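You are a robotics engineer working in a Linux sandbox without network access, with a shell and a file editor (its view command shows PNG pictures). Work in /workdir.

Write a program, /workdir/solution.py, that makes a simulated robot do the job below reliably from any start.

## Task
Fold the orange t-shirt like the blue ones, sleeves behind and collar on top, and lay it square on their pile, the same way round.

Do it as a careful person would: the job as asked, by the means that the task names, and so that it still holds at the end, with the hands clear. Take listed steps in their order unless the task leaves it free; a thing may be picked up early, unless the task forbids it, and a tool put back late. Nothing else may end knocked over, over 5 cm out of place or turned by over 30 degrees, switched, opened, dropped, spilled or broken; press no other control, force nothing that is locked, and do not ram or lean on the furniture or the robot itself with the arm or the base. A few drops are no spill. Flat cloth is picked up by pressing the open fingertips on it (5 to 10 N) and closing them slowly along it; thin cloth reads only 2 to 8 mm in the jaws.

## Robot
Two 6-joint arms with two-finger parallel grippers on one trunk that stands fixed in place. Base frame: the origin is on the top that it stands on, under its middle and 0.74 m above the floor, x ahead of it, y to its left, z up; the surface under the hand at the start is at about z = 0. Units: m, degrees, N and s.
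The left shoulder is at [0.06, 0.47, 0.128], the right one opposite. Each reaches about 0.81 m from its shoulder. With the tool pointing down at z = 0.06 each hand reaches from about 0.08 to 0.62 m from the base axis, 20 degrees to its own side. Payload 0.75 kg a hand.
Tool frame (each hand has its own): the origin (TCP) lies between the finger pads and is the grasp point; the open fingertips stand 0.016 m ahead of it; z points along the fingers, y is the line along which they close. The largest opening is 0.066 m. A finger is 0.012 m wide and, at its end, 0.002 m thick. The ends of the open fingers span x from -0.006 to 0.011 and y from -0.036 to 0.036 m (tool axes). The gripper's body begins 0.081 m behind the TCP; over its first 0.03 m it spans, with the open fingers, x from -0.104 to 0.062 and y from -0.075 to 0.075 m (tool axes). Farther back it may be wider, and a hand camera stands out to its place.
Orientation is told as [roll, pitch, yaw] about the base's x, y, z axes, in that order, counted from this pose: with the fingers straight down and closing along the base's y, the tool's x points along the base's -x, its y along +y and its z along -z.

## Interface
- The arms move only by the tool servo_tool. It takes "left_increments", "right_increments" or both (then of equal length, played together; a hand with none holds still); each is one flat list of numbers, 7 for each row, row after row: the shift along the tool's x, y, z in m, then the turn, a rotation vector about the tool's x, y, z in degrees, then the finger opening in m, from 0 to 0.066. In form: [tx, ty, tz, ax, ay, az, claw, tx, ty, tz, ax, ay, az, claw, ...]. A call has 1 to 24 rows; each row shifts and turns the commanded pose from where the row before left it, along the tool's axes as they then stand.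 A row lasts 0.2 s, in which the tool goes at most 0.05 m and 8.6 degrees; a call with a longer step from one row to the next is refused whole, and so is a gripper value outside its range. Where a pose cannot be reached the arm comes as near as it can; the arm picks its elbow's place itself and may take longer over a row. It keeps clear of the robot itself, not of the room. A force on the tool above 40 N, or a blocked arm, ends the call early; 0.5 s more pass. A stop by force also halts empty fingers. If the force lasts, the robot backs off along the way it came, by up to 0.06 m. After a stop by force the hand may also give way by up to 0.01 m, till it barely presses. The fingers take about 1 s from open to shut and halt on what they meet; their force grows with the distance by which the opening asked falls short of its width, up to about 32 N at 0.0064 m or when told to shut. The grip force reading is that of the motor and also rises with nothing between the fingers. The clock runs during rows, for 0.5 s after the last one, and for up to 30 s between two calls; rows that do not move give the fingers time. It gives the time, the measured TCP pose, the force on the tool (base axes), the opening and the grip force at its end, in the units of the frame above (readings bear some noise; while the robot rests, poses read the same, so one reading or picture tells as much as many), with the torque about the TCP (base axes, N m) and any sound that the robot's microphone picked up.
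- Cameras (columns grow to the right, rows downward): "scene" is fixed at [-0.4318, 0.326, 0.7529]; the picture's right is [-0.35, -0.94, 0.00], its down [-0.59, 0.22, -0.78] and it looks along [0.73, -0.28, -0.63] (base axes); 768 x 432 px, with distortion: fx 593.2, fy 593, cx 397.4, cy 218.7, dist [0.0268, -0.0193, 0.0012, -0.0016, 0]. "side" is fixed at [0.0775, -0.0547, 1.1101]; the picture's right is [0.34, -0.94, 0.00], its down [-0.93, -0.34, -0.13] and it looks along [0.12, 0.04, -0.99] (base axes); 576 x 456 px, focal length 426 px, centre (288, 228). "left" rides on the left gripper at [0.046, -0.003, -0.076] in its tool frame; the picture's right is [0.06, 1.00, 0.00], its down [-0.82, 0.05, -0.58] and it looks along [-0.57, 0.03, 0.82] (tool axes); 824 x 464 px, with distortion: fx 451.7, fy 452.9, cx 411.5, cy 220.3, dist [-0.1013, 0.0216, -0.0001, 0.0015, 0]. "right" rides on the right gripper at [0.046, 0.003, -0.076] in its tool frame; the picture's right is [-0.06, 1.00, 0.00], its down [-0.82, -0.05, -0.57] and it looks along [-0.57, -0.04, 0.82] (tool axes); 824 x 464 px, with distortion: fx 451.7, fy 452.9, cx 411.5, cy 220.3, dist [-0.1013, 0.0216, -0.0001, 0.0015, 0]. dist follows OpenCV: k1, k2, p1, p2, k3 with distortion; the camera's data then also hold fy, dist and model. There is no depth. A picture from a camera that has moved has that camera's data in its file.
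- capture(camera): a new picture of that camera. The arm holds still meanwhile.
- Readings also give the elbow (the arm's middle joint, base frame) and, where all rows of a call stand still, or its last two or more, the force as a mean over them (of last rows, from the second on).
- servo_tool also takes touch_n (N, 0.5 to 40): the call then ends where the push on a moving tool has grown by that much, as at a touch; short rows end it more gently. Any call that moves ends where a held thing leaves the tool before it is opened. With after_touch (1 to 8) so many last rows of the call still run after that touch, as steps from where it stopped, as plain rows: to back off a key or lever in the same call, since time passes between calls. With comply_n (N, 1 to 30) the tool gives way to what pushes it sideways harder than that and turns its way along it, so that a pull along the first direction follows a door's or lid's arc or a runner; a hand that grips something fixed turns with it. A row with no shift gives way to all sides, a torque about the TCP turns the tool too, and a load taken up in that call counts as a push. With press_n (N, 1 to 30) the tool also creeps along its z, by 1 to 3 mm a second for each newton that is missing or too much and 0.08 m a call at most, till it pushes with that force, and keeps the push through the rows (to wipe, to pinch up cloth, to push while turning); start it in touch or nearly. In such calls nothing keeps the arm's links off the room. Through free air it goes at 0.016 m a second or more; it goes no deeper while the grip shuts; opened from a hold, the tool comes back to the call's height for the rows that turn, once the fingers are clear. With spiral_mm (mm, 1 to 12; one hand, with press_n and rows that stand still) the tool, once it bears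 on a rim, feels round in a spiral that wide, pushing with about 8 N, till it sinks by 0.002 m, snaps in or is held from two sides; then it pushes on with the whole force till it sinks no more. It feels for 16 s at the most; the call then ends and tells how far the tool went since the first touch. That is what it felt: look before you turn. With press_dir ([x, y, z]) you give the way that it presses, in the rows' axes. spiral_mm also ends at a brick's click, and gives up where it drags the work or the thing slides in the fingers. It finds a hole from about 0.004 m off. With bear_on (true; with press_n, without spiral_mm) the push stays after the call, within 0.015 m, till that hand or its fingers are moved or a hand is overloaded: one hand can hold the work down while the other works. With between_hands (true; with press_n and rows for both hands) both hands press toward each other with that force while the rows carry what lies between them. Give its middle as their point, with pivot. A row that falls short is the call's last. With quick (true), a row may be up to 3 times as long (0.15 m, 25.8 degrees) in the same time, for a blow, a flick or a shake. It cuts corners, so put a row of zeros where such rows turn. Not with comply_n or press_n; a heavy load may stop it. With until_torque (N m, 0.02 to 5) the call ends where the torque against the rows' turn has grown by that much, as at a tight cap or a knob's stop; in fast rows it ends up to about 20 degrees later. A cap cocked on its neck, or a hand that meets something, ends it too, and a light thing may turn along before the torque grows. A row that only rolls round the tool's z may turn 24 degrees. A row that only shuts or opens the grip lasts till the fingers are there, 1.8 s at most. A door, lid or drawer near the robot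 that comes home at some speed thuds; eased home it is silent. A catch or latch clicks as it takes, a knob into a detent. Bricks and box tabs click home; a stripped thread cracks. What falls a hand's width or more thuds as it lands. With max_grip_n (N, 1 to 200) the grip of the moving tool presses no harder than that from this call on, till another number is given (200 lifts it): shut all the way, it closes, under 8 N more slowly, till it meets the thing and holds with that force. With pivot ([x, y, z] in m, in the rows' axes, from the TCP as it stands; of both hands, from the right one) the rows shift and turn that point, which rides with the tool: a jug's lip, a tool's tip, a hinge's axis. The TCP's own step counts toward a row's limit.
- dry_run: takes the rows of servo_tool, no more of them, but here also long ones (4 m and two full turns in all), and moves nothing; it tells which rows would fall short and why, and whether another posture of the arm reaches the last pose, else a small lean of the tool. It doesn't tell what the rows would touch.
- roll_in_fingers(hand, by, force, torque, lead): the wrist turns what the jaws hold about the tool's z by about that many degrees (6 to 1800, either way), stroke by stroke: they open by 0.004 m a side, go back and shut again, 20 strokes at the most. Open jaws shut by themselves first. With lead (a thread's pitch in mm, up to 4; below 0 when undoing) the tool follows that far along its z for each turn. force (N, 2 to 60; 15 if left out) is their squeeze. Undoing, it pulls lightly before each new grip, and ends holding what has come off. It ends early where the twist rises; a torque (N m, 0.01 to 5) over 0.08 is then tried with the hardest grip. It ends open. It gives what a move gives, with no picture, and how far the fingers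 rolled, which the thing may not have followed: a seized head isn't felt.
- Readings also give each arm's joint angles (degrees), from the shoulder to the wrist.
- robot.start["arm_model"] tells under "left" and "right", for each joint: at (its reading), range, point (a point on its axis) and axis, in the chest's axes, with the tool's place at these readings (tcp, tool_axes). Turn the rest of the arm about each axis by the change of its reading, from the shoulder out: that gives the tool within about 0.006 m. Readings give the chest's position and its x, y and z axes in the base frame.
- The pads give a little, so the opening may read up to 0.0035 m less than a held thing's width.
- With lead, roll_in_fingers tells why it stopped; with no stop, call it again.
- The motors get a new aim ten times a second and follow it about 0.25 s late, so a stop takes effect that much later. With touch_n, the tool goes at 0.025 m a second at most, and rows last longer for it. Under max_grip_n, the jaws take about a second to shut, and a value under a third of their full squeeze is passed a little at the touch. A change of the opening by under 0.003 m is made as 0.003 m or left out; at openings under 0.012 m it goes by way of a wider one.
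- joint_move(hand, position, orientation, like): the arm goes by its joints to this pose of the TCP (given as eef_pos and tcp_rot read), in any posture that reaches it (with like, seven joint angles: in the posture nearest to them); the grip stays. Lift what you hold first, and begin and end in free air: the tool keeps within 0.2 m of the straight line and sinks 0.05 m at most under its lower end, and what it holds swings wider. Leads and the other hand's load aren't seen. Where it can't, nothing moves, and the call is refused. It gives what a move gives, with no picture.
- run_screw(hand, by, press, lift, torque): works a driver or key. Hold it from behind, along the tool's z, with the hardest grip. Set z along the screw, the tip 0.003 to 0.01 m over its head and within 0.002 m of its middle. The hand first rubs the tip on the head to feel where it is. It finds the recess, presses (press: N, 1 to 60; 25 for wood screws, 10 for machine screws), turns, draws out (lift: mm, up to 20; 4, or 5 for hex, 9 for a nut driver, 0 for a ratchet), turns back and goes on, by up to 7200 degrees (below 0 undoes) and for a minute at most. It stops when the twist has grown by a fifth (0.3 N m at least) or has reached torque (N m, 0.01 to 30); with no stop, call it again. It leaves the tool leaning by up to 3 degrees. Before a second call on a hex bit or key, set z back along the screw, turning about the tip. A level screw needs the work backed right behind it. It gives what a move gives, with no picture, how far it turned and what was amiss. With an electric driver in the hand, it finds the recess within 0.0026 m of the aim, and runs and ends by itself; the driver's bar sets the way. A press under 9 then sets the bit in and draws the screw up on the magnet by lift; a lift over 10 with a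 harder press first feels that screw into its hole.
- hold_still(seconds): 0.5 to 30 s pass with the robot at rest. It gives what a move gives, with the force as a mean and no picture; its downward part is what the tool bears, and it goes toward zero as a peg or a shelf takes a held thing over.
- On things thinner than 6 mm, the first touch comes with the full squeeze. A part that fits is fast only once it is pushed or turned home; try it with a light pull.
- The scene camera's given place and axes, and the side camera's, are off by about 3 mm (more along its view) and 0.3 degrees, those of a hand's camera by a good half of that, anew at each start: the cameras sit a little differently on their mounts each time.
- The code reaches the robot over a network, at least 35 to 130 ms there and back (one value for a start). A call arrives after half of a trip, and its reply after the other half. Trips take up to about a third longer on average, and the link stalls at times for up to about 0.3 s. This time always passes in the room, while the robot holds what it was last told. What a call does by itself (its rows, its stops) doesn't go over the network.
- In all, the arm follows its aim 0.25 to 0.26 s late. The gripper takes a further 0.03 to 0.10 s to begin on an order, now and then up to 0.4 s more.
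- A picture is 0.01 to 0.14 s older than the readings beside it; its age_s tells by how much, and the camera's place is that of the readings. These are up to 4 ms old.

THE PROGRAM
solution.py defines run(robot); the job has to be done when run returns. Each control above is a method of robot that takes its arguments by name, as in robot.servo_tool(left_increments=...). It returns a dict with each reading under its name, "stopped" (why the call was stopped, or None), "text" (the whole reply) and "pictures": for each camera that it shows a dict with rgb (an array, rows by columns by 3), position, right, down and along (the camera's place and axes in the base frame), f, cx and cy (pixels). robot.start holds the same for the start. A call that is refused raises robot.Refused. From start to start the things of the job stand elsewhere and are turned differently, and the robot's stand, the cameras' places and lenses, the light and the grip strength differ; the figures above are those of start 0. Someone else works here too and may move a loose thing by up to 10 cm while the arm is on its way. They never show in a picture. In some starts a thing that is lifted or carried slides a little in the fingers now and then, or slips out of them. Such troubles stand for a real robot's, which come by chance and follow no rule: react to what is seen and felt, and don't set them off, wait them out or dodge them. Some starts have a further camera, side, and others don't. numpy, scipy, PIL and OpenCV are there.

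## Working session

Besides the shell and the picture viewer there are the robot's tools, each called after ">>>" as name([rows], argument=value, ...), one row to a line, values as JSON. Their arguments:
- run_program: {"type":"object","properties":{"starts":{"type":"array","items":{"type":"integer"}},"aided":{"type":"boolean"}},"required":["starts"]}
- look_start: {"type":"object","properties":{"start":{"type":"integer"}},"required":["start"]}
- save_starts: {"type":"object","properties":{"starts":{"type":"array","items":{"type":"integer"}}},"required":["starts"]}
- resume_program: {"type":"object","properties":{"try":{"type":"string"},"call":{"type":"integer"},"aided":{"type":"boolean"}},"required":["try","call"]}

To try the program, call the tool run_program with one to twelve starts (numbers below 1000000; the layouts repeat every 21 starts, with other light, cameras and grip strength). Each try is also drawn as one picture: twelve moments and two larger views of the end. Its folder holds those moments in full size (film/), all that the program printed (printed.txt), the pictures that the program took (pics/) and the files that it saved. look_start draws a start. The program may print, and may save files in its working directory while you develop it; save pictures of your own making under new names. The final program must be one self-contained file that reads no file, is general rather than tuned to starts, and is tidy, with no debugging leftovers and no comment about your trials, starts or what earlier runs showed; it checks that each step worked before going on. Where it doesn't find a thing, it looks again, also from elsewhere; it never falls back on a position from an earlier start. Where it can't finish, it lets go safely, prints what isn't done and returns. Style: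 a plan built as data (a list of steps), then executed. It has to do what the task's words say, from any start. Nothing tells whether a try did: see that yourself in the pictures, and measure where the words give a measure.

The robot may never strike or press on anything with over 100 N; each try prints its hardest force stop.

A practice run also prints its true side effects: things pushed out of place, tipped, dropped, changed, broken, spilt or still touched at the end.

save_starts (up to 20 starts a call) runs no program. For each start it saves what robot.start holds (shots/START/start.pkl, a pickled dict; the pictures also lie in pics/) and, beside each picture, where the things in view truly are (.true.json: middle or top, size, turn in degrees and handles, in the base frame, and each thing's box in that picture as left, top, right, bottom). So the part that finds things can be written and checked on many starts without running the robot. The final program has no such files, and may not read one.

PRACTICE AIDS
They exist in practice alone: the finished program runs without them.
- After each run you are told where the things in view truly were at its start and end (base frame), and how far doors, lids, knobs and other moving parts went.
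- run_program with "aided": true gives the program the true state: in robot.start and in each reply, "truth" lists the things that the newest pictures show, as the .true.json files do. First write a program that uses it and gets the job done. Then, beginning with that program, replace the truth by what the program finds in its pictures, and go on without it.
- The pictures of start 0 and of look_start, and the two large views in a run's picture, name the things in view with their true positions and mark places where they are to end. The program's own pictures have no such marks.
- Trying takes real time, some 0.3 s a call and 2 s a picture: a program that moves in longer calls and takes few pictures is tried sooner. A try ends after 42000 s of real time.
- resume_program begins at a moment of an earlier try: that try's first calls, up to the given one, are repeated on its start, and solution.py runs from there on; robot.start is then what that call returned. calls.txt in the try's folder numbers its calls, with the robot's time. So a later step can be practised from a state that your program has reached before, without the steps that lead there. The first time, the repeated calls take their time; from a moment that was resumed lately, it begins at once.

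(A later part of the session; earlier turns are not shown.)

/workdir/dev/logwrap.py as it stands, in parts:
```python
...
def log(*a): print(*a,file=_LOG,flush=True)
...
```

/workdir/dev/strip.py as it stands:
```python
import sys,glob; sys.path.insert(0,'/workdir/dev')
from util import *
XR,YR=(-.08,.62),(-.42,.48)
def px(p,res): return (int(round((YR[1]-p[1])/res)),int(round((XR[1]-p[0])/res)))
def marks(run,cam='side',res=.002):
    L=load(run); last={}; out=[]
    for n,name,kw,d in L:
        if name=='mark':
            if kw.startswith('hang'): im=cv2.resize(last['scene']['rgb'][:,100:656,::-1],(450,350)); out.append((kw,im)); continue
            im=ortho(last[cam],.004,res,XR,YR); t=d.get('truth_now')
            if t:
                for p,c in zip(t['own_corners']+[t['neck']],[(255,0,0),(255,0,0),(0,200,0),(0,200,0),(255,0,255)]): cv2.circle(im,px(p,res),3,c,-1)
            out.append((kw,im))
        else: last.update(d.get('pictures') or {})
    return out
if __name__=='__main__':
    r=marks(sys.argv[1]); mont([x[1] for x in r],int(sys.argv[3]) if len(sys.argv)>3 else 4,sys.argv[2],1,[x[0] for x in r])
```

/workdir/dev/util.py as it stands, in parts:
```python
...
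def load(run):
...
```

```bash
cd /workdir; for r in 011 012 013; do echo == $r; cut -c1-170 runs/${r}_start7/log.txt | grep -v 'press\|lifted' | sed 's/hem \[\[.*//' ; done; python3 dev/strip.py runs/011_start7 view/a.png;  python3 dev/strip.py runs/012_start7 view/b.png; python3 dev/strip.py runs/013_start7 view/c.png
```

```text
== 011
#2 t=138.3 real=2 begin 
fit [0.571 0.111] [-0.998  0.057] width 0.297 len 0.384
    shut t=153.0 left [0.513 0.238 0.018] [  1.   0. -66.] err mm [ 4.4  0.5 11.7] F [1.7, -0.9, 12.0] op 0.0047 6.2
    shut t=153.0 right [ 0.512 -0.012  0.024] [22. 16. 38.] err mm [ 5.6  3.1 15.8] F [7.3, 6.0, 11.3] op 0.0043 6.0
D 0.26090275966344245 90.26352798230555 {'left': np.float64(-183.7985635054796), 'right': np.float64(-6.6547582720967995)}
gap 0.2580542966121665 want 0.26490275966344246
gap 0.2590729240966721 want 0.26490275966344246
gap 0.26193512555592846 want 0.26490275966344246
#15 t=159.4 real=236 hang 
    half t=164.7 left [0.39  0.256 0.035] [ 20.   0. -62.] err mm [-4.8 -0.8 -0.3] F [-8.0, 1.4, 2.7] op 0.004 3.4
    half t=164.7 right [ 0.389 -0.015  0.033] [-0. -1. 30.] err mm [-5.6  2.2 -2.4] F [-13.7, -14.4, -1.1] op 0.004 4.8
#22 t=171.8 real=342 half 
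half 0.265999999999734 0.14499999999997495 0.264 0.44400000000000006
  !! #23 servo_tool: stopped in row 15 (left hand): the arm was blocked (hand on the other arm); the commanded pose is now the measured one
  !! #26 servo_tool: stopped in row 11 (right hand): the force on the tool passed its limit at 40 N (the readings are from after the stop) (hand on the other arm); the co
    shut t=186.3 left [0.45  0.098 0.02 ] [ 0.  2. 48.] err mm [ 3.6 -7.4 21.9] F [-1.1, 1.5, 9.1] op 0.0022 6.2
    shut t=186.3 right [0.341 0.018 0.024] [  0.  -1. -69.] err mm [ 2.3  4.7 16.7] F [6.1, 10.9, 7.2] op 0.004 6.2
D 0.14082869025876793 41.54569353517443 {'left': np.float64(-36.8167011475704), 'right': np.float64(-50.87373882830855)}
gap 0.13874613508130595 want 0.14482869025876793
gap 0.14278956544509827 want 0.14482869025876793
#35 t=192.0 real=634 hang side 
    turn t=194.4 left [0.382 0.238 0.203] [11. -0. -2.] err mm [-1.8 -1.5  4.5] F [8.5, -6.6, 1.5] op 0.0019 5.7
    turn t=194.4 right [0.238 0.235 0.209] [  58.   -0. -126.] err mm [ 1.4 -4.9  9.8] F [-1.2, -8.7, -0.2] op 0.0037 6.1
    end t=197.0 left [0.384 0.066 0.045] [11.  0. 14.] err mm [ 0.6  2.6 10.3] F [-7.1, 9.6, 0.8] op 0.0019 5.6
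    end t=197.0 right [0.235 0.066 0.039] [  21.   -0. -122.] err mm [-1.9  2.8  4.4] F [3.8, 13.9, -0.8] op 0.0037 5.9
#42 t=203.1 real=802 package 
box [0.278 0.145] [ 0.878 -0.479] [0.249 0.239]
    shut t=219.5 left [0.314 0.2   0.019] [ 3.  0. 18.] err mm [ 4.2 -7.7 15.2] F [-2.7, 1.9, 9.2] op 0.0031 9.3
    shut t=219.5 right [0.232 0.062 0.024] [ 2. -1. 79.] err mm [ 1.9  4.1 16.8] F [0.4, 1.6, 6.6] op 0.0 25.5
D 0.17227002060718513 63.07797039218973 {'left': np.float64(-91.6865196979732), 'right': np.float64(88.33793933842982)}
    hammock t=222.8 left [0.289 0.181 0.189] [20.  0. 23.] err mm [-3.   3.6 -1.3] F [0.8, 0.4, -6.2] op 0.0028 8.5
    hammock t=222.8 right [0.241 0.081 0.181] [24. -0. 80.] err mm [-3.5 -2.4 -8.5] F [-0.5, 1.4, -6.1] op 0.0 25.6
#55 t=222.8 real=1108 hang hammock 
#57 t=225.6 real=1169 hang over 
    down t=228.1 left [ 0.193 -0.061  0.079] [ 36.   1. 101.] err mm [ 3.2 -1.6  4.4] F [3.5, -11.6, -0.7] op 0.0028 8.9
    down t=228.1 right [ 0.274 -0.216  0.084] [ 12.   0. 157.] err mm [-0.5  2.5  8.5] F [-0.2, 1.6, 4.4] op 0.0 25.5
#60 t=228.1 real=1247 held 
#66 t=238.7 real=1355 done 
== 012
#2 t=138.3 real=2 begin 
fit [0.571 0.111] [-0.998  0.057] width 0.297 len 0.384
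flip [0.091 0.206] [0.351 0.124]
    shut t=151.5 left [ 0.473 -0.081  0.021] [ 39. -22. -27.] err mm [ 7.5  0.5 13.5] F [-4.0, 5.0, 9.9] op 0.005 5.7
    shut t=151.5 right [0.215 0.011 0.021] [ 1. -1. 15.] err mm [4.2 1.8 7. ] F [1.7, 5.3, 11.5] op 0.0031 33.2
    flipped t=155.7 left [0.477 0.151 0.034] [ 38. -22. -44.] err mm [-1.8 -3.5  4.2] F [0.8, -1.9, 5.5] op 0.005 5.7
    flipped t=155.7 right [0.224 0.075 0.025] [-1. -1. 14.] err mm [ 9.2 -5.8 -5.2] F [-3.7, -19.4, 0.7] op 0.0028 33.0
#15 t=162.8 real=282 side1 
flip [ 0.129 -0.214] [ 0.369 -0.122]
    shut t=177.2 left [0.457 0.333 0.018] [  1.   0. -74.] err mm [4.7 1.8 9. ] F [-1.9, 1.1, 9.5] op 0.0053 4.6
    shut t=177.2 right [0.206 0.248 0.033] [53. -0.  1.] err mm [ 1.6  5.  18.6] F [-1.7, -9.5, 12.7] op 0.0034 32.9
    flipped t=181.3 left [0.439 0.085 0.029] [ -1.   1. -48.] err mm [ 0.8  5.9 -0.5] F [-11.8, 12.7, 1.8] op 0.005 4.0
    flipped t=181.3 right [0.201 0.179 0.033] [52. -0.  2.] err mm [0.3 4.1 2.9] F [0.0, 12.4, 3.7] op 0.0034 32.8
#29 t=188.2 real=428 side-1 
    shut t=201.8 left [0.535 0.179 0.016] [  0.   1. -62.] err mm [ 2.1  1.6 11.1] F [0.4, 0.1, 12.5] op 0.0053 4.9
    shut t=201.8 right [0.361 0.054 0.02 ] [ 9.  3. 26.] err mm [ 9.1 -3.5  6.6] F [-1.7, -5.7, 10.2] op 0.0 25.8
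  !! #37 servo_tool: stopped in row 2 (left hand): the held thing left the tool; the commanded pose is now the measured one
    flipped t=207.6 left [0.185 0.201 0.045] [ -1.   1. -28.] err mm [ 3.8 -1.   5. ] F [1.6, -0.1, 2.7] op 0.0 26.0
    flipped t=207.6 right [0.356 0.049 0.033] [ 6.  3. 26.] err mm [ 2.7 -1.3 -6.9] F [3.2, 3.4, -2.7] op 0.0 26.0
#43 t=215.1 real=508 package 
box [0.366 0.118] [1. 0.] [0.396 0.2  ]
    shut t=224.3 left [0.369 0.163 0.02 ] [ 2.  0. 45.] err mm [ 4.5 -3.6 11.8] F [2.3, -2.4, 9.8] op 0.0047 32.6
    shut t=224.3 right [0.36  0.081 0.027] [ 18. -23. -53.] err mm [ 0.2  7.3 18.7] F [-4.7, -7.2, 7.3] op 0.0034 32.7
D 0.09629979231545621 86.3086140135487 {'left': np.float64(-86.38726194091224), 'right': np.float64(-78.79061515770766)}
    hammock t=227.8 left [0.361 0.177 0.183] [19.  0. 44.] err mm [-2.2  3.3 -7. ] F [0.6, 0.1, -5.7] op 0.0047 33.2
    hammock t=227.8 right [0.355 0.067 0.183] [ 24.  -0. -54.] err mm [-1.1 -2.5 -6.8] F [-5.2, -8.6, -5.7] op 0.0034 32.7
#53 t=227.8 real=702 hang hammock 
#55 t=230.6 real=789 hang over 
    down t=232.7 left [ 0.209 -0.093  0.081] [ 35.   1. 106.] err mm [ 1.3 -0.3  6.2] F [1.6, -1.5, 4.3] op 0.0043 33.0
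    down t=232.7 right [ 0.257 -0.183  0.082] [ 12.   0. -17.] err mm [0.  1.7 7. ] F [-0.9, 1.5, 5.5] op 0.0034 33.0
#58 t=232.7 real=862 held 
#63 t=244.0 real=1013 done 
== 013
#2 t=138.3 real=2 begin 
fit [0.571 0.111] [-0.998  0.057] width 0.297 len 0.384
    shut t=153.0 left [0.513 0.239 0.018] [  1.   0. -66.] err mm [3.7 0.7 9.7] F [-0.7, 0.8, 9.6] op 0.0037 11.3
    shut t=153.0 right [ 0.512 -0.012  0.024] [22. 17. 38.] err mm [ 5.9  2.7 16.5] F [5.5, 4.2, 11.7] op 0.0043 5.9
D 0.2623032214823142 90.2839645577941 {'left': np.float64(-183.73414452977357), 'right': np.float64(-6.666458919295579)}
    s t=157.0 left [0.358 0.232 0.418] [ 19.   1. -56.] err mm [-2.   0.8 -1.9] F [-5.0, 4.2, -8.8] op 0.0037 10.1
    s t=157.0 right [ 0.364 -0.025  0.408] [42. -1. 28.] err mm [  3.6   5.7 -11.5] F [11.7, 14.8, 13.9] op 0.004 5.1
extra 0.000 gap 0.2577
#12 t=157.0 real=110 hang0 
    s t=158.0 left [0.358 0.231 0.418] [ 20.   1. -55.] err mm [-1.8 -3.5 -2. ] F [6.2, -5.7, 10.0] op 0.0037 10.9
    s t=158.0 right [ 0.359 -0.031  0.412] [41. -1. 28.] err mm [-0.6  4.  -8.4] F [-5.6, -7.1, -10.3] op 0.004 4.7
extra 0.007 gap 0.2620
    s t=159.0 left [0.36  0.233 0.415] [ 19.   0. -56.] err mm [ 0.4 -5.2 -4.9] F [8.6, -8.3, 12.0] op 0.0037 10.3
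    s t=159.0 right [ 0.358 -0.033  0.414] [41. -1. 28.] err mm [-1.8  5.  -6.1] F [-2.2, -3.2, -4.6] op 0.004 5.1
extra 0.014 gap 0.2662
#15 t=159.0 real=122 hang2 
    s t=160.2 left [0.361 0.237 0.416] [ 19.   1. -56.] err mm [ 0.6 -4.7 -4.1] F [7.7, -7.2, 8.2] op 0.0037 10.6
    s t=160.2 right [ 0.358 -0.033  0.411] [40. -1. 28.] err mm [-1.5  8.9 -9.4] F [7.6, 14.7, 12.4] op 0.004 4.5
extra 0.021 gap 0.2699
    s t=161.2 left [0.36  0.239 0.416] [ 19.   1. -57.] err mm [-0.1 -6.2 -3.9] F [8.7, -9.0, 12.2] op 0.0037 10.3
    s t=161.2 right [ 0.358 -0.035  0.408] [40. -1. 29.] err mm [ -1.7  10.5 -11.6] F [7.9, 13.9, 10.6] op 0.004 5.1
extra 0.028 gap 0.2738
#18 t=161.2 real=134 hang4 
    s t=162.2 left [0.36  0.242 0.416] [ 19.   0. -57.] err mm [-0.2 -6.9 -3.9] F [9.0, -10.1, 11.8] op 0.0037 10.5
    s t=162.2 right [ 0.356 -0.039  0.408] [39. -1. 29.] err mm [ -3.9  10.1 -12.3] F [-4.7, -2.1, -9.3] op 0.004 5.1
extra 0.035 gap 0.2806
    s t=163.2 left [0.359 0.244 0.415] [ 19.   1. -57.] err mm [-0.8 -8.4 -4.8] F [9.5, -9.9, 11.4] op 0.0037 10.5
    s t=163.2 right [ 0.356 -0.04   0.408] [38. -1. 29.] err mm [ -3.9  12.6 -12.3] F [4.2, 10.5, 4.0] op 0.004 4.9
extra 0.042 gap 0.2835
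#21 t=163.2 real=145 hang6 
    s t=164.2 left [0.358 0.245 0.416] [ 19.   0. -58.] err mm [ -1.7 -10.6  -4.4] F [8.6, -10.4, 11.0] op 0.0037 10.5
    s t=164.2 right [ 0.354 -0.043  0.408] [38. -1. 29.] err mm [ -6.1  12.4 -11.7] F [2.5, 7.4, 2.7] op 0.004 5.1
extra 0.049 gap 0.2885
    s t=165.2 left [0.358 0.247 0.415] [ 19.   0. -58.] err mm [ -1.7 -12.1  -4.6] F [8.8, -11.0, 9.6] op 0.0037 10.9
    s t=165.2 right [ 0.353 -0.045  0.407] [37. -1. 29.] err mm [ -6.8  14.1 -12.5] F [2.0, 5.8, -1.0] op 0.004 4.8
extra 0.056 gap 0.2924
#24 t=165.2 real=156 hang8 
    s t=166.2 left [0.358 0.25  0.416] [ 19.   0. -59.] err mm [ -2.3 -12.7  -4.3] F [10.0, -11.7, 11.5] op 0.0037 11.0
    s t=166.2 right [ 0.352 -0.046  0.408] [37. -1. 30.] err mm [ -7.7  16.6 -11.8] F [9.1, 19.9, 13.0] op 0.004 4.3
extra 0.063 gap 0.2962
    s t=167.2 left [0.357 0.251 0.415] [ 19.   0. -59.] err mm [ -3.1 -14.8  -5.2] F [7.0, -12.6, 9.9] op 0.0037 10.4
    s t=167.2 right [ 0.35  -0.048  0.407] [37. -0. 30.] err mm [-10.   18.2 -13.2] F [2.2, 9.9, 0.8] op 0.004 5.0
extra 0.070 gap 0.2996
#27 t=167.2 real=167 hang10 
    s t=168.2 left [0.356 0.253 0.415] [ 19.  -0. -59.] err mm [ -3.5 -16.7  -5. ] F [8.3, -14.9, 11.3] op 0.0037 10.9
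    s t=168.2 right [ 0.348 -0.051  0.408] [36. -0. 30.] err mm [-11.8  18.7 -11.5] F [0.8, 9.6, -1.1] op 0.004 5.6
extra 0.077 gap 0.3042
```

View /workdir/view/a.png

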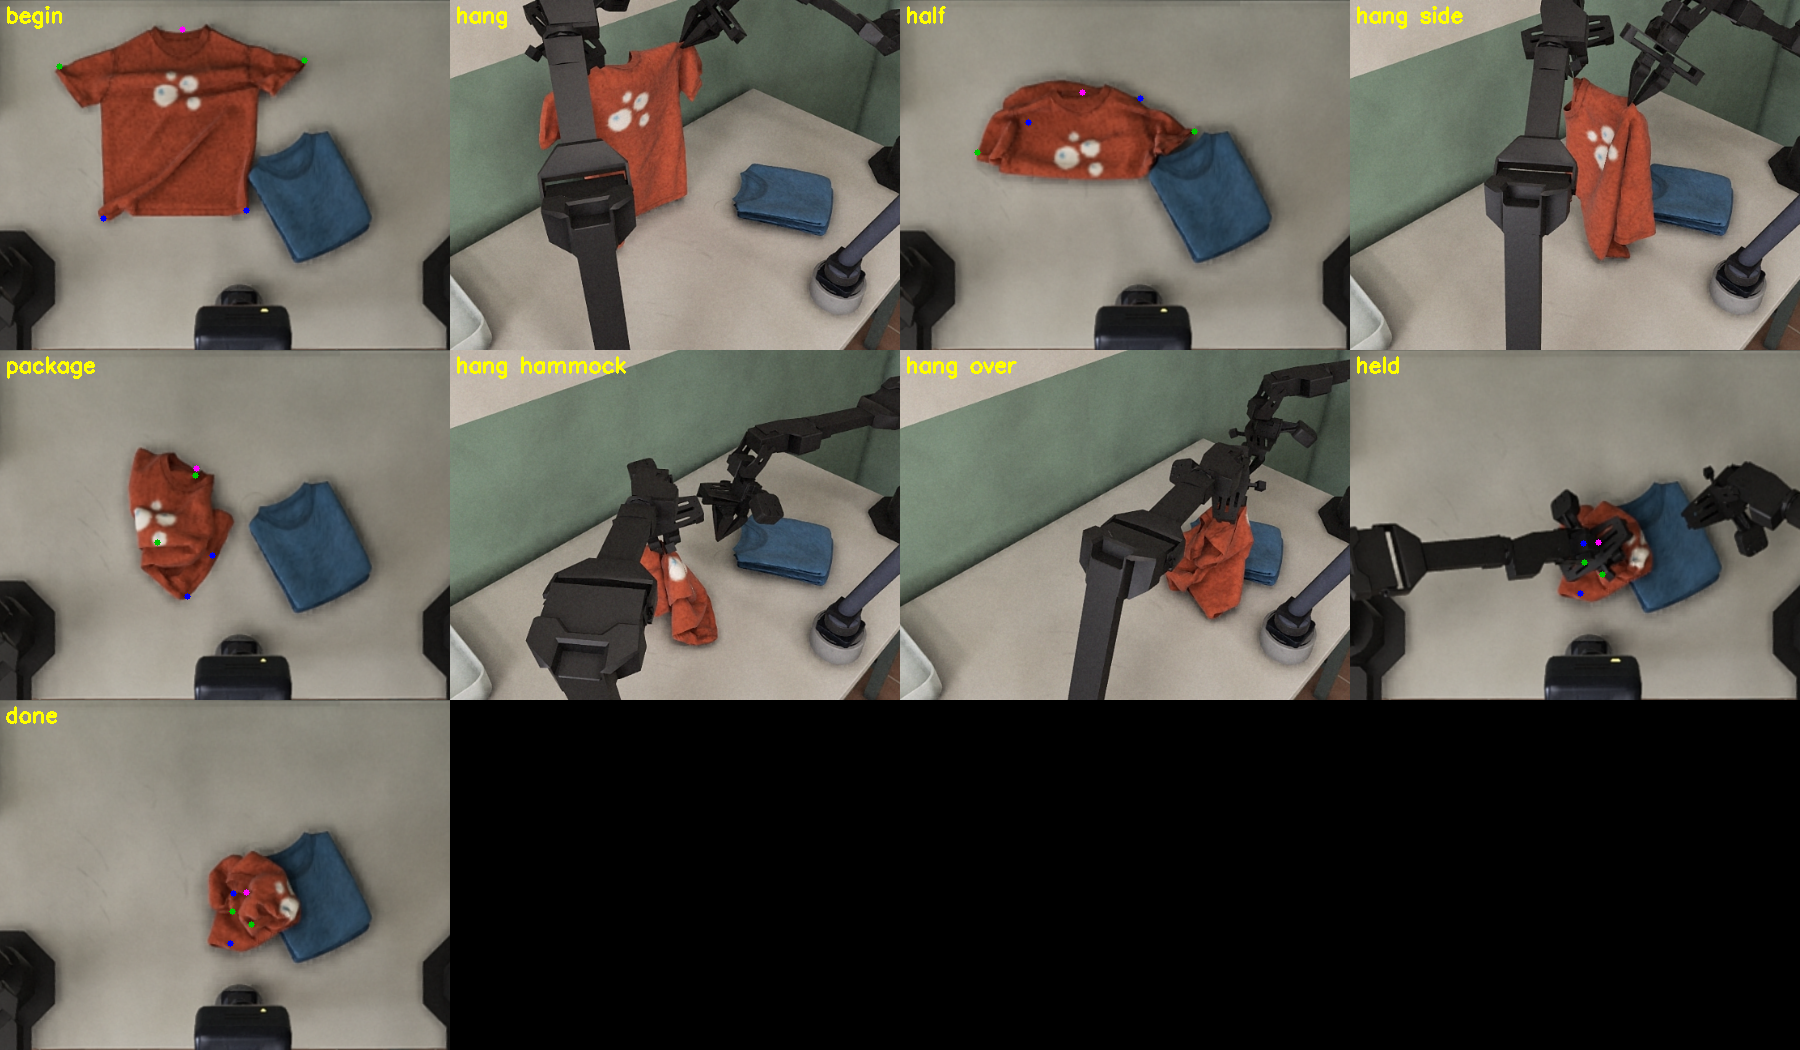

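View /workdir/view/b.png

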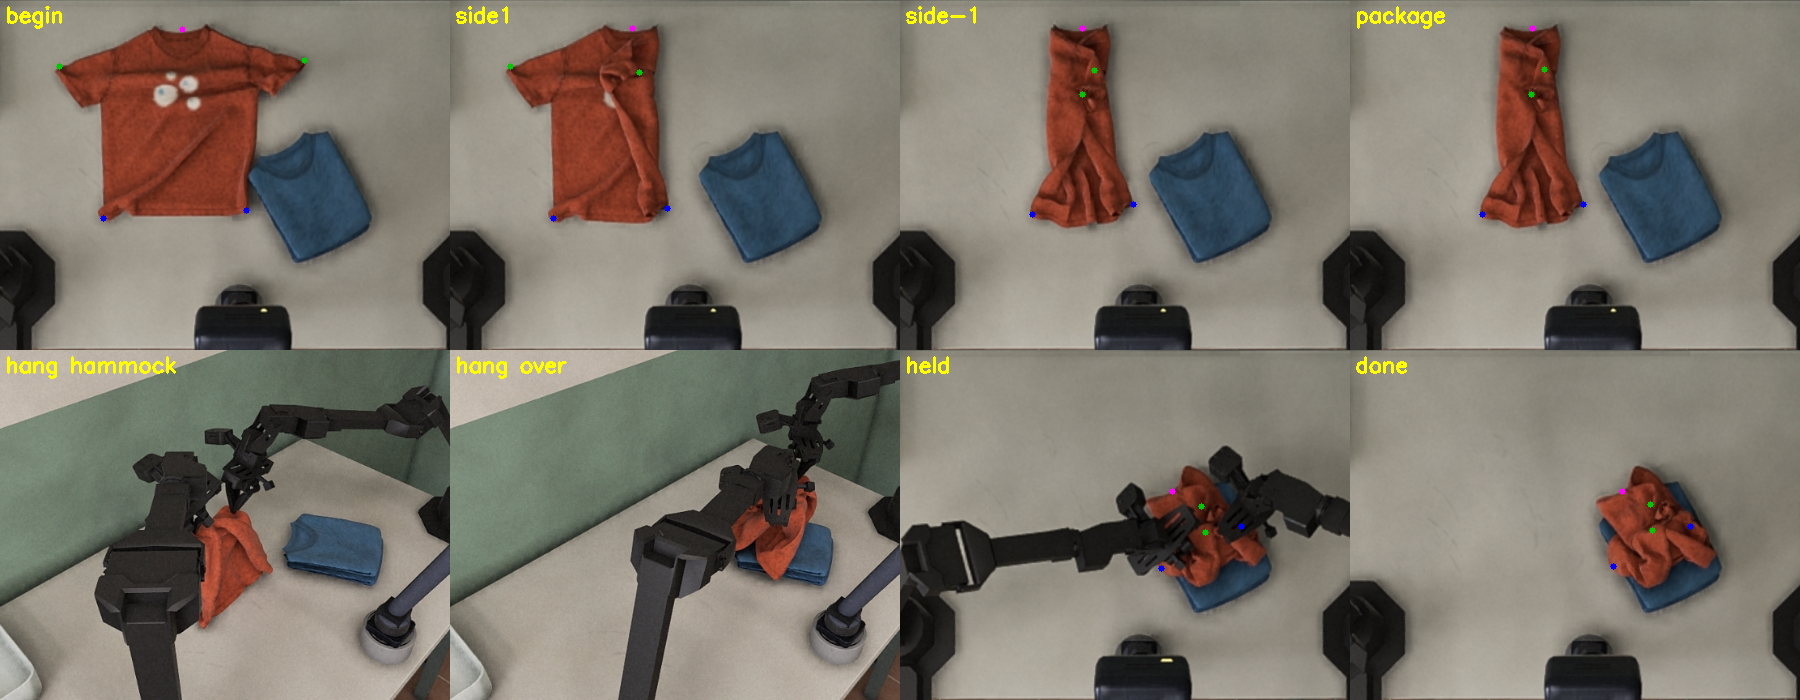

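View /workdir/view/c.png

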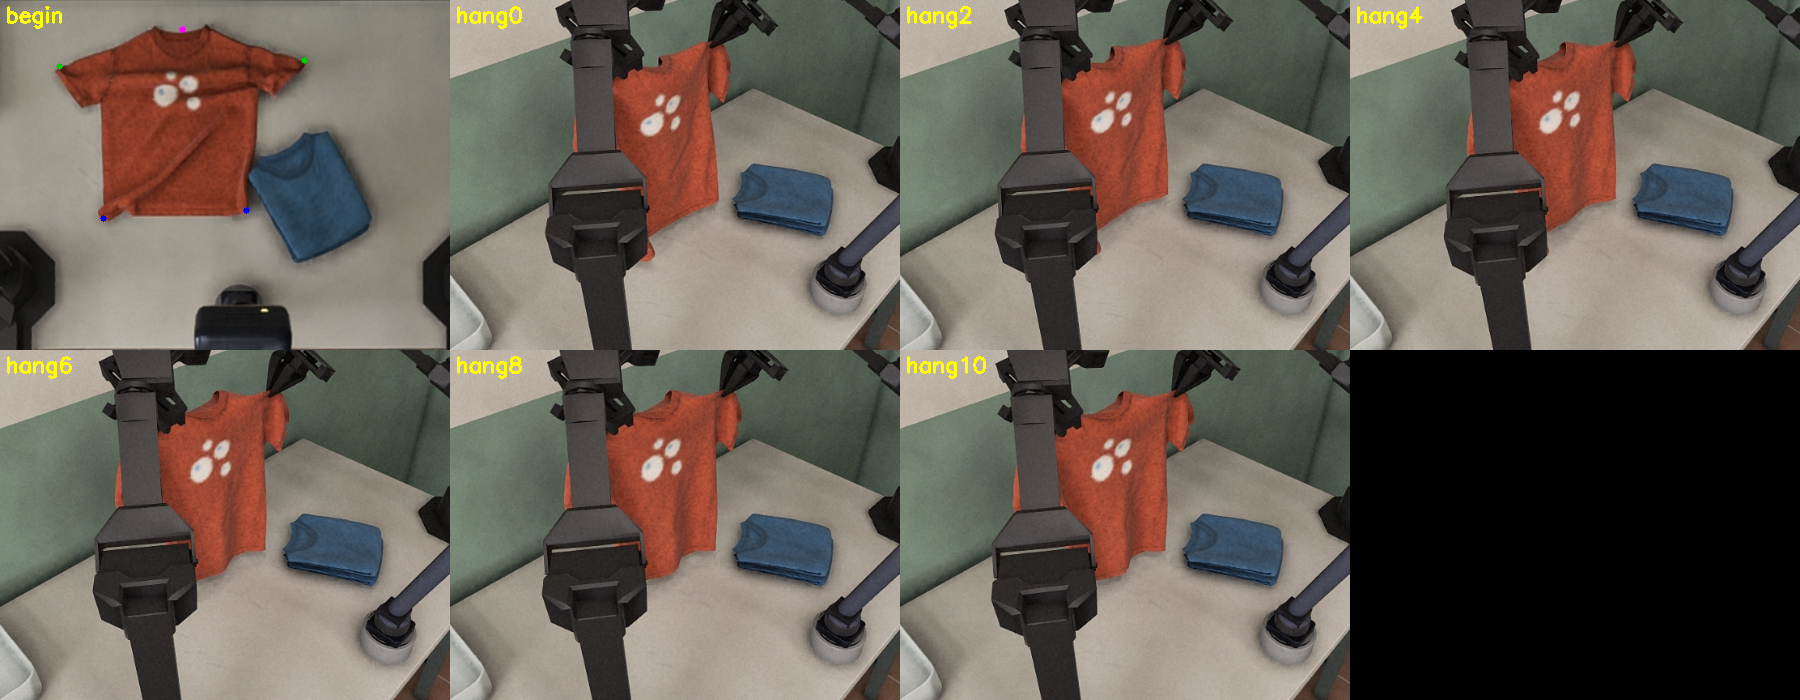

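```bash
cd /workdir
python3 - <<'E'
import sys,glob,pickle
import numpy as np
for run in sorted(glob.glob('runs/00[579]_*')+glob.glob('runs/01*')):
    f=open(run+'/log.pkl','rb'); prev=None; out=[]
    while True:
        try: n,name,kw,d=pickle.load(f)
        except EOFError: break
        if name=='servo_tool':
            for h in('left','right'):
                r=kw.get(h+'_increments')
                if r and len(r)==7 and r[6]==0 and prev and prev[h+'_opening']>.02:
                    out.append('%s%s %.3f>%.4f %2.0fN %.1fs F%.0f'%(h[0],'2' if len(kw)>1 else '1',prev[h+'_opening'],d[h+'_opening'],d[h+'_gripper_force'],d['time']-prev['time'],d[h+'_wrist_force'][2]))
        if isinstance(d,dict) and 'left_opening' in d: prev=d
    if run[5:8]!='005' : print(run[5:],' | '.join(out))
E
grep -h press runs/012_start7/log.txt | cut -c1-150 | head -14
```

```text
007_start0 l1 0.039>0.0044 11N 5.6s F8 | l1 0.040>0.0018 32N 1.4s F10 | l2 0.039>0.0032 32N 2.1s F9 | r2 0.041>0.0040 32N 2.1s F12 | l2 0.038>0.0056 32N 1.4s F10 | r2 0.040>0.0032 32N 1.4s F6 | l2 0.040>0.0030 32N 5.6s F9 | r2 0.038>0.0036 11N 5.6s F8
007_start1 l1 0.040>0.0000 17N 1.4s F5 | l1 0.040>0.0007 24N 2.4s F8 | l1 0.039>0.0020 24N 1.4s F12 | l2 0.039>0.0023 24N 2.1s F9 | r2 0.040>0.0030 24N 2.1s F10 | l2 0.042>0.0020 24N 5.5s F9 | r2 0.039>0.0059 13N 5.5s F8 | l2 0.041>0.0026 24N 1.7s F12 | r2 0.039>0.0040 24N 1.7s F8
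007_start10 l1 0.039>0.0069 19N 1.6s F10 | l1 0.039>0.0034  9N 5.6s F13 | l2 0.040>0.0039  9N 5.6s F8 | r2 0.041>0.0034 31N 5.6s F7 | l2 0.040>0.0037 31N 1.4s F10 | r2 0.041>0.0030 31N 1.4s F10 | l2 0.039>0.0041  9N 5.6s F9 | r2 0.040>0.0034 31N 5.6s F8
007_start12 l1 0.040>0.0068 16N 1.6s F11 | l1 0.038>0.0034  7N 5.6s F11 | l2 0.040>0.0046  8N 5.7s F10 | r2 0.040>0.0038 29N 5.7s F9 | l2 0.040>0.0034 29N 1.2s F11 | r2 0.040>0.0042 29N 1.2s F7 | l2 0.040>0.0046 29N 5.6s F7 | r2 0.040>0.0042  8N 5.6s F10
007_start15 l1 0.040>0.0046 33N 2.0s F12 | l1 0.040>0.0042  8N 5.5s F12 | l2 0.039>0.0038 11N 5.6s F10 | r2 0.040>0.0042 10N 5.6s F8 | l2 0.041>0.0034 33N 5.6s F10 | r2 0.040>0.0042  8N 5.6s F9 | l2 0.039>0.0029 33N 2.0s F13 | r2 0.042>0.0042 34N 2.0s F8
007_start17 l1 0.040>0.0070 16N 1.6s F13 | l1 0.040>0.0032 24N 1.4s F10 | l2 0.040>0.0044 24N 2.0s F10 | r2 0.040>0.0036 24N 2.0s F9 | l2 0.040>0.0028 24N 1.3s F10 | r2 0.039>0.0034 24N 1.3s F6 | l2 0.039>0.0048  8N 5.6s F13 | r2 0.042>0.0032 24N 5.6s F10
007_start2 l1 0.039>0.0047 33N 2.0s F10 | l1 0.040>0.0037 10N 5.5s F8 | l2 0.040>0.0032  9N 5.6s F7 | r2 0.040>0.0037 33N 5.6s F11 | l2 0.040>0.0035 14N 5.6s F10 | r2 0.040>0.0027 33N 5.6s F9 | l2 0.039>0.0030 33N 5.6s F12 | r2 0.040>0.0043  8N 5.6s F11
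007_start5 l1 0.039>0.0077 27N 1.6s F10 | l1 0.039>0.0035 33N 2.0s F8 | l2 0.040>0.0048 33N 1.5s F10 | r2 0.039>0.0051 33N 1.5s F6 | l2 0.040>0.0042 12N 5.7s F8 | r2 0.039>0.0048 22N 5.7s F11 | l2 0.039>0.0032 32N 5.6s F16 | r2 0.040>0.0064 13N 5.6s F10
007_start6 l1 0.040>0.0054 14N 1.6s F13 | l1 0.039>0.0056 15N 1.5s F7 | l2 0.033>0.0042 24N 1.7s F12 | r2 0.039>0.0037 25N 1.7s F10 | l2 0.042>0.0046 24N 5.5s F10 | r2 0.039>0.0039  9N 5.5s F11 | l2 0.039>0.0046 24N 2.0s F1 | r2 0.038>0.0037 24N 2.0s F9
007_start7 l1 0.040>0.0040 33N 1.6s F10 | l1 0.039>0.0037 10N 5.6s F9 | l2 0.039>0.0034 33N 2.0s F10 | r2 0.041>0.0043 34N 2.0s F9 | l2 0.039>0.0031 33N 2.1s F11 | r2 0.039>0.0043 33N 2.1s F9 | l2 0.039>0.0034 33N 2.0s F9 | r2 0.040>0.0000 26N 2.0s F30
007_start8 l1 0.039>0.0078 27N 1.6s F11 | l1 0.039>0.0044  9N 5.6s F10 | l2 0.040>0.0034 11N 5.6s F9 | r2 0.038>0.0039 34N 5.6s F10 | l2 0.040>0.0026 33N 1.4s F10 | r2 0.040>0.0029 33N 1.4s F10 | l2 0.040>0.0031  5N 5.6s F6 | r2 0.038>0.0029 33N 5.6s F9
007_start9 l1 0.039>0.0062 20N 1.7s F10 | l1 0.039>0.0030 33N 1.4s F11 | l2 0.040>0.0044  8N 5.6s F7 | r2 0.038>0.0041 33N 5.6s F8 | l2 0.038>0.0037 33N 2.0s F9 | r2 0.039>0.0048 33N 2.0s F8 | l2 0.041>0.0030 33N 1.9s F11 | r2 0.038>0.0046 33N 1.9s F9
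009_start0 l2 0.039>0.0026  8N 5.6s F10 | r2 0.040>0.0036 32N 5.6s F8 | r1 0.040>0.0032 32N 2.0s F10 | l1 0.040>0.0056 20N 1.7s F14 | l1 0.040>0.0032 32N 1.5s F13 | l1 0.040>0.0000 25N 1.4s F12 | l2 0.040>0.0040 33N 2.0s F12 | r2 0.039>0.0028 33N 2.0s F7
010_start7 l2 0.035>0.0031 32N 2.0s F8 | r2 0.035>0.0043 33N 2.0s F9 | l2 0.036>0.0022 33N 1.1s F8 | r2 0.034>0.0019 33N 1.1s F9
011_start7 l2 0.034>0.0047  6N 5.6s F12 | r2 0.034>0.0043  6N 5.6s F11 | l2 0.030>0.0022  6N 5.6s F9 | r2 0.031>0.0040  6N 5.6s F7 | l2 0.031>0.0031  9N 5.6s F9 | r2 0.033>0.0000 26N 5.6s F7
012_start7 l2 0.032>0.0050  6N 5.5s F10 | r2 0.032>0.0031 33N 5.5s F12 | l2 0.033>0.0053  5N 5.5s F10 | r2 0.030>0.0034 33N 5.5s F13 | l2 0.032>0.0053  5N 5.6s F12 | r2 0.032>0.0000 26N 5.6s F10 | l2 0.030>0.0047 33N 1.8s F10 | r2 0.034>0.0034 33N 1.8s F7
013_start7 l2 0.034>0.0037 11N 5.6s F10 | r2 0.034>0.0043  6N 5.6s F12
    press t=145.2 left [ 0.472 -0.078  0.021] [ 38. -22. -27.] err mm [6.  3.3 5.5] F [-10.9, 11.6, 6.8] op 0.0319 0.0
    press t=145.2 right [0.218 0.007 0.021] [-0. -1. 15.] err mm [ 6.7 -1.4  1.4] F [1.3, 0.7, 5.4] op 0.0319 0.0
    press t=146.0 left [ 0.472 -0.08   0.021] [ 38. -22. -27.] err mm [ 6.7  1.2 13.4] F [-9.8, 10.4, 11.2] op 0.0319 0.0
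    press t=146.0 right [0.218 0.009 0.021] [ 0. -1. 15.] err mm [ 7.  -0.4  6.8] F [1.6, 4.6, 12.8] op 0.0322 0.3
    press t=170.1 left [0.456 0.333 0.025] [  1.   0. -74.] err mm [3.4 2.3 5.2] F [1.8, 1.3, 4.0] op 0.0322 0.0
    press t=170.1 right [0.209 0.246 0.033] [53. -0.  1.] err mm [ 4.4  3.4 19.2] F [-2.4, -12.0, 13.1] op 0.0304 0.0
    press t=170.9 left [0.456 0.333 0.02 ] [  1.   0. -74.] err mm [3.3 2.3 5.5] F [1.7, 0.3, 3.6] op 0.0322 0.0
    press t=170.9 right [0.209 0.246 0.033] [53. -0.  1.] err mm [ 4.4  3.4 19.2] F [-1.6, -11.8, 13.3] op 0.0304 0.1
    press t=171.7 left [0.457 0.333 0.018] [  1.   0. -74.] err mm [4.6 1.9 9.2] F [0.5, 0.1, 9.4] op 0.0325 0.5
    press t=171.7 right [0.209 0.246 0.033] [53. -0.  1.] err mm [ 4.4  3.5 19.2] F [-1.5, -10.4, 13.2] op 0.0304 0.0
    press t=194.7 left [0.536 0.18  0.024] [  0.   1. -62.] err mm [3.  2.3 4.2] F [1.6, -0.7, 3.3] op 0.031 0.1
    press t=194.7 right [0.359 0.054 0.021] [ 8.  3. 26.] err mm [ 6.6 -3.5  0.8] F [0.3, -0.6, 7.2] op 0.0322 0.1
    press t=195.4 left [0.536 0.18  0.016] [  0.   1. -62.] err mm [3.  2.3 5.5] F [3.3, -1.6, 6.8] op 0.031 0.3
    press t=195.4 right [0.359 0.054 0.021] [ 8.  3. 26.] err mm [ 6.7 -3.4  6.7] F [4.1, 7.3, 13.3] op 0.0319 0.1
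```

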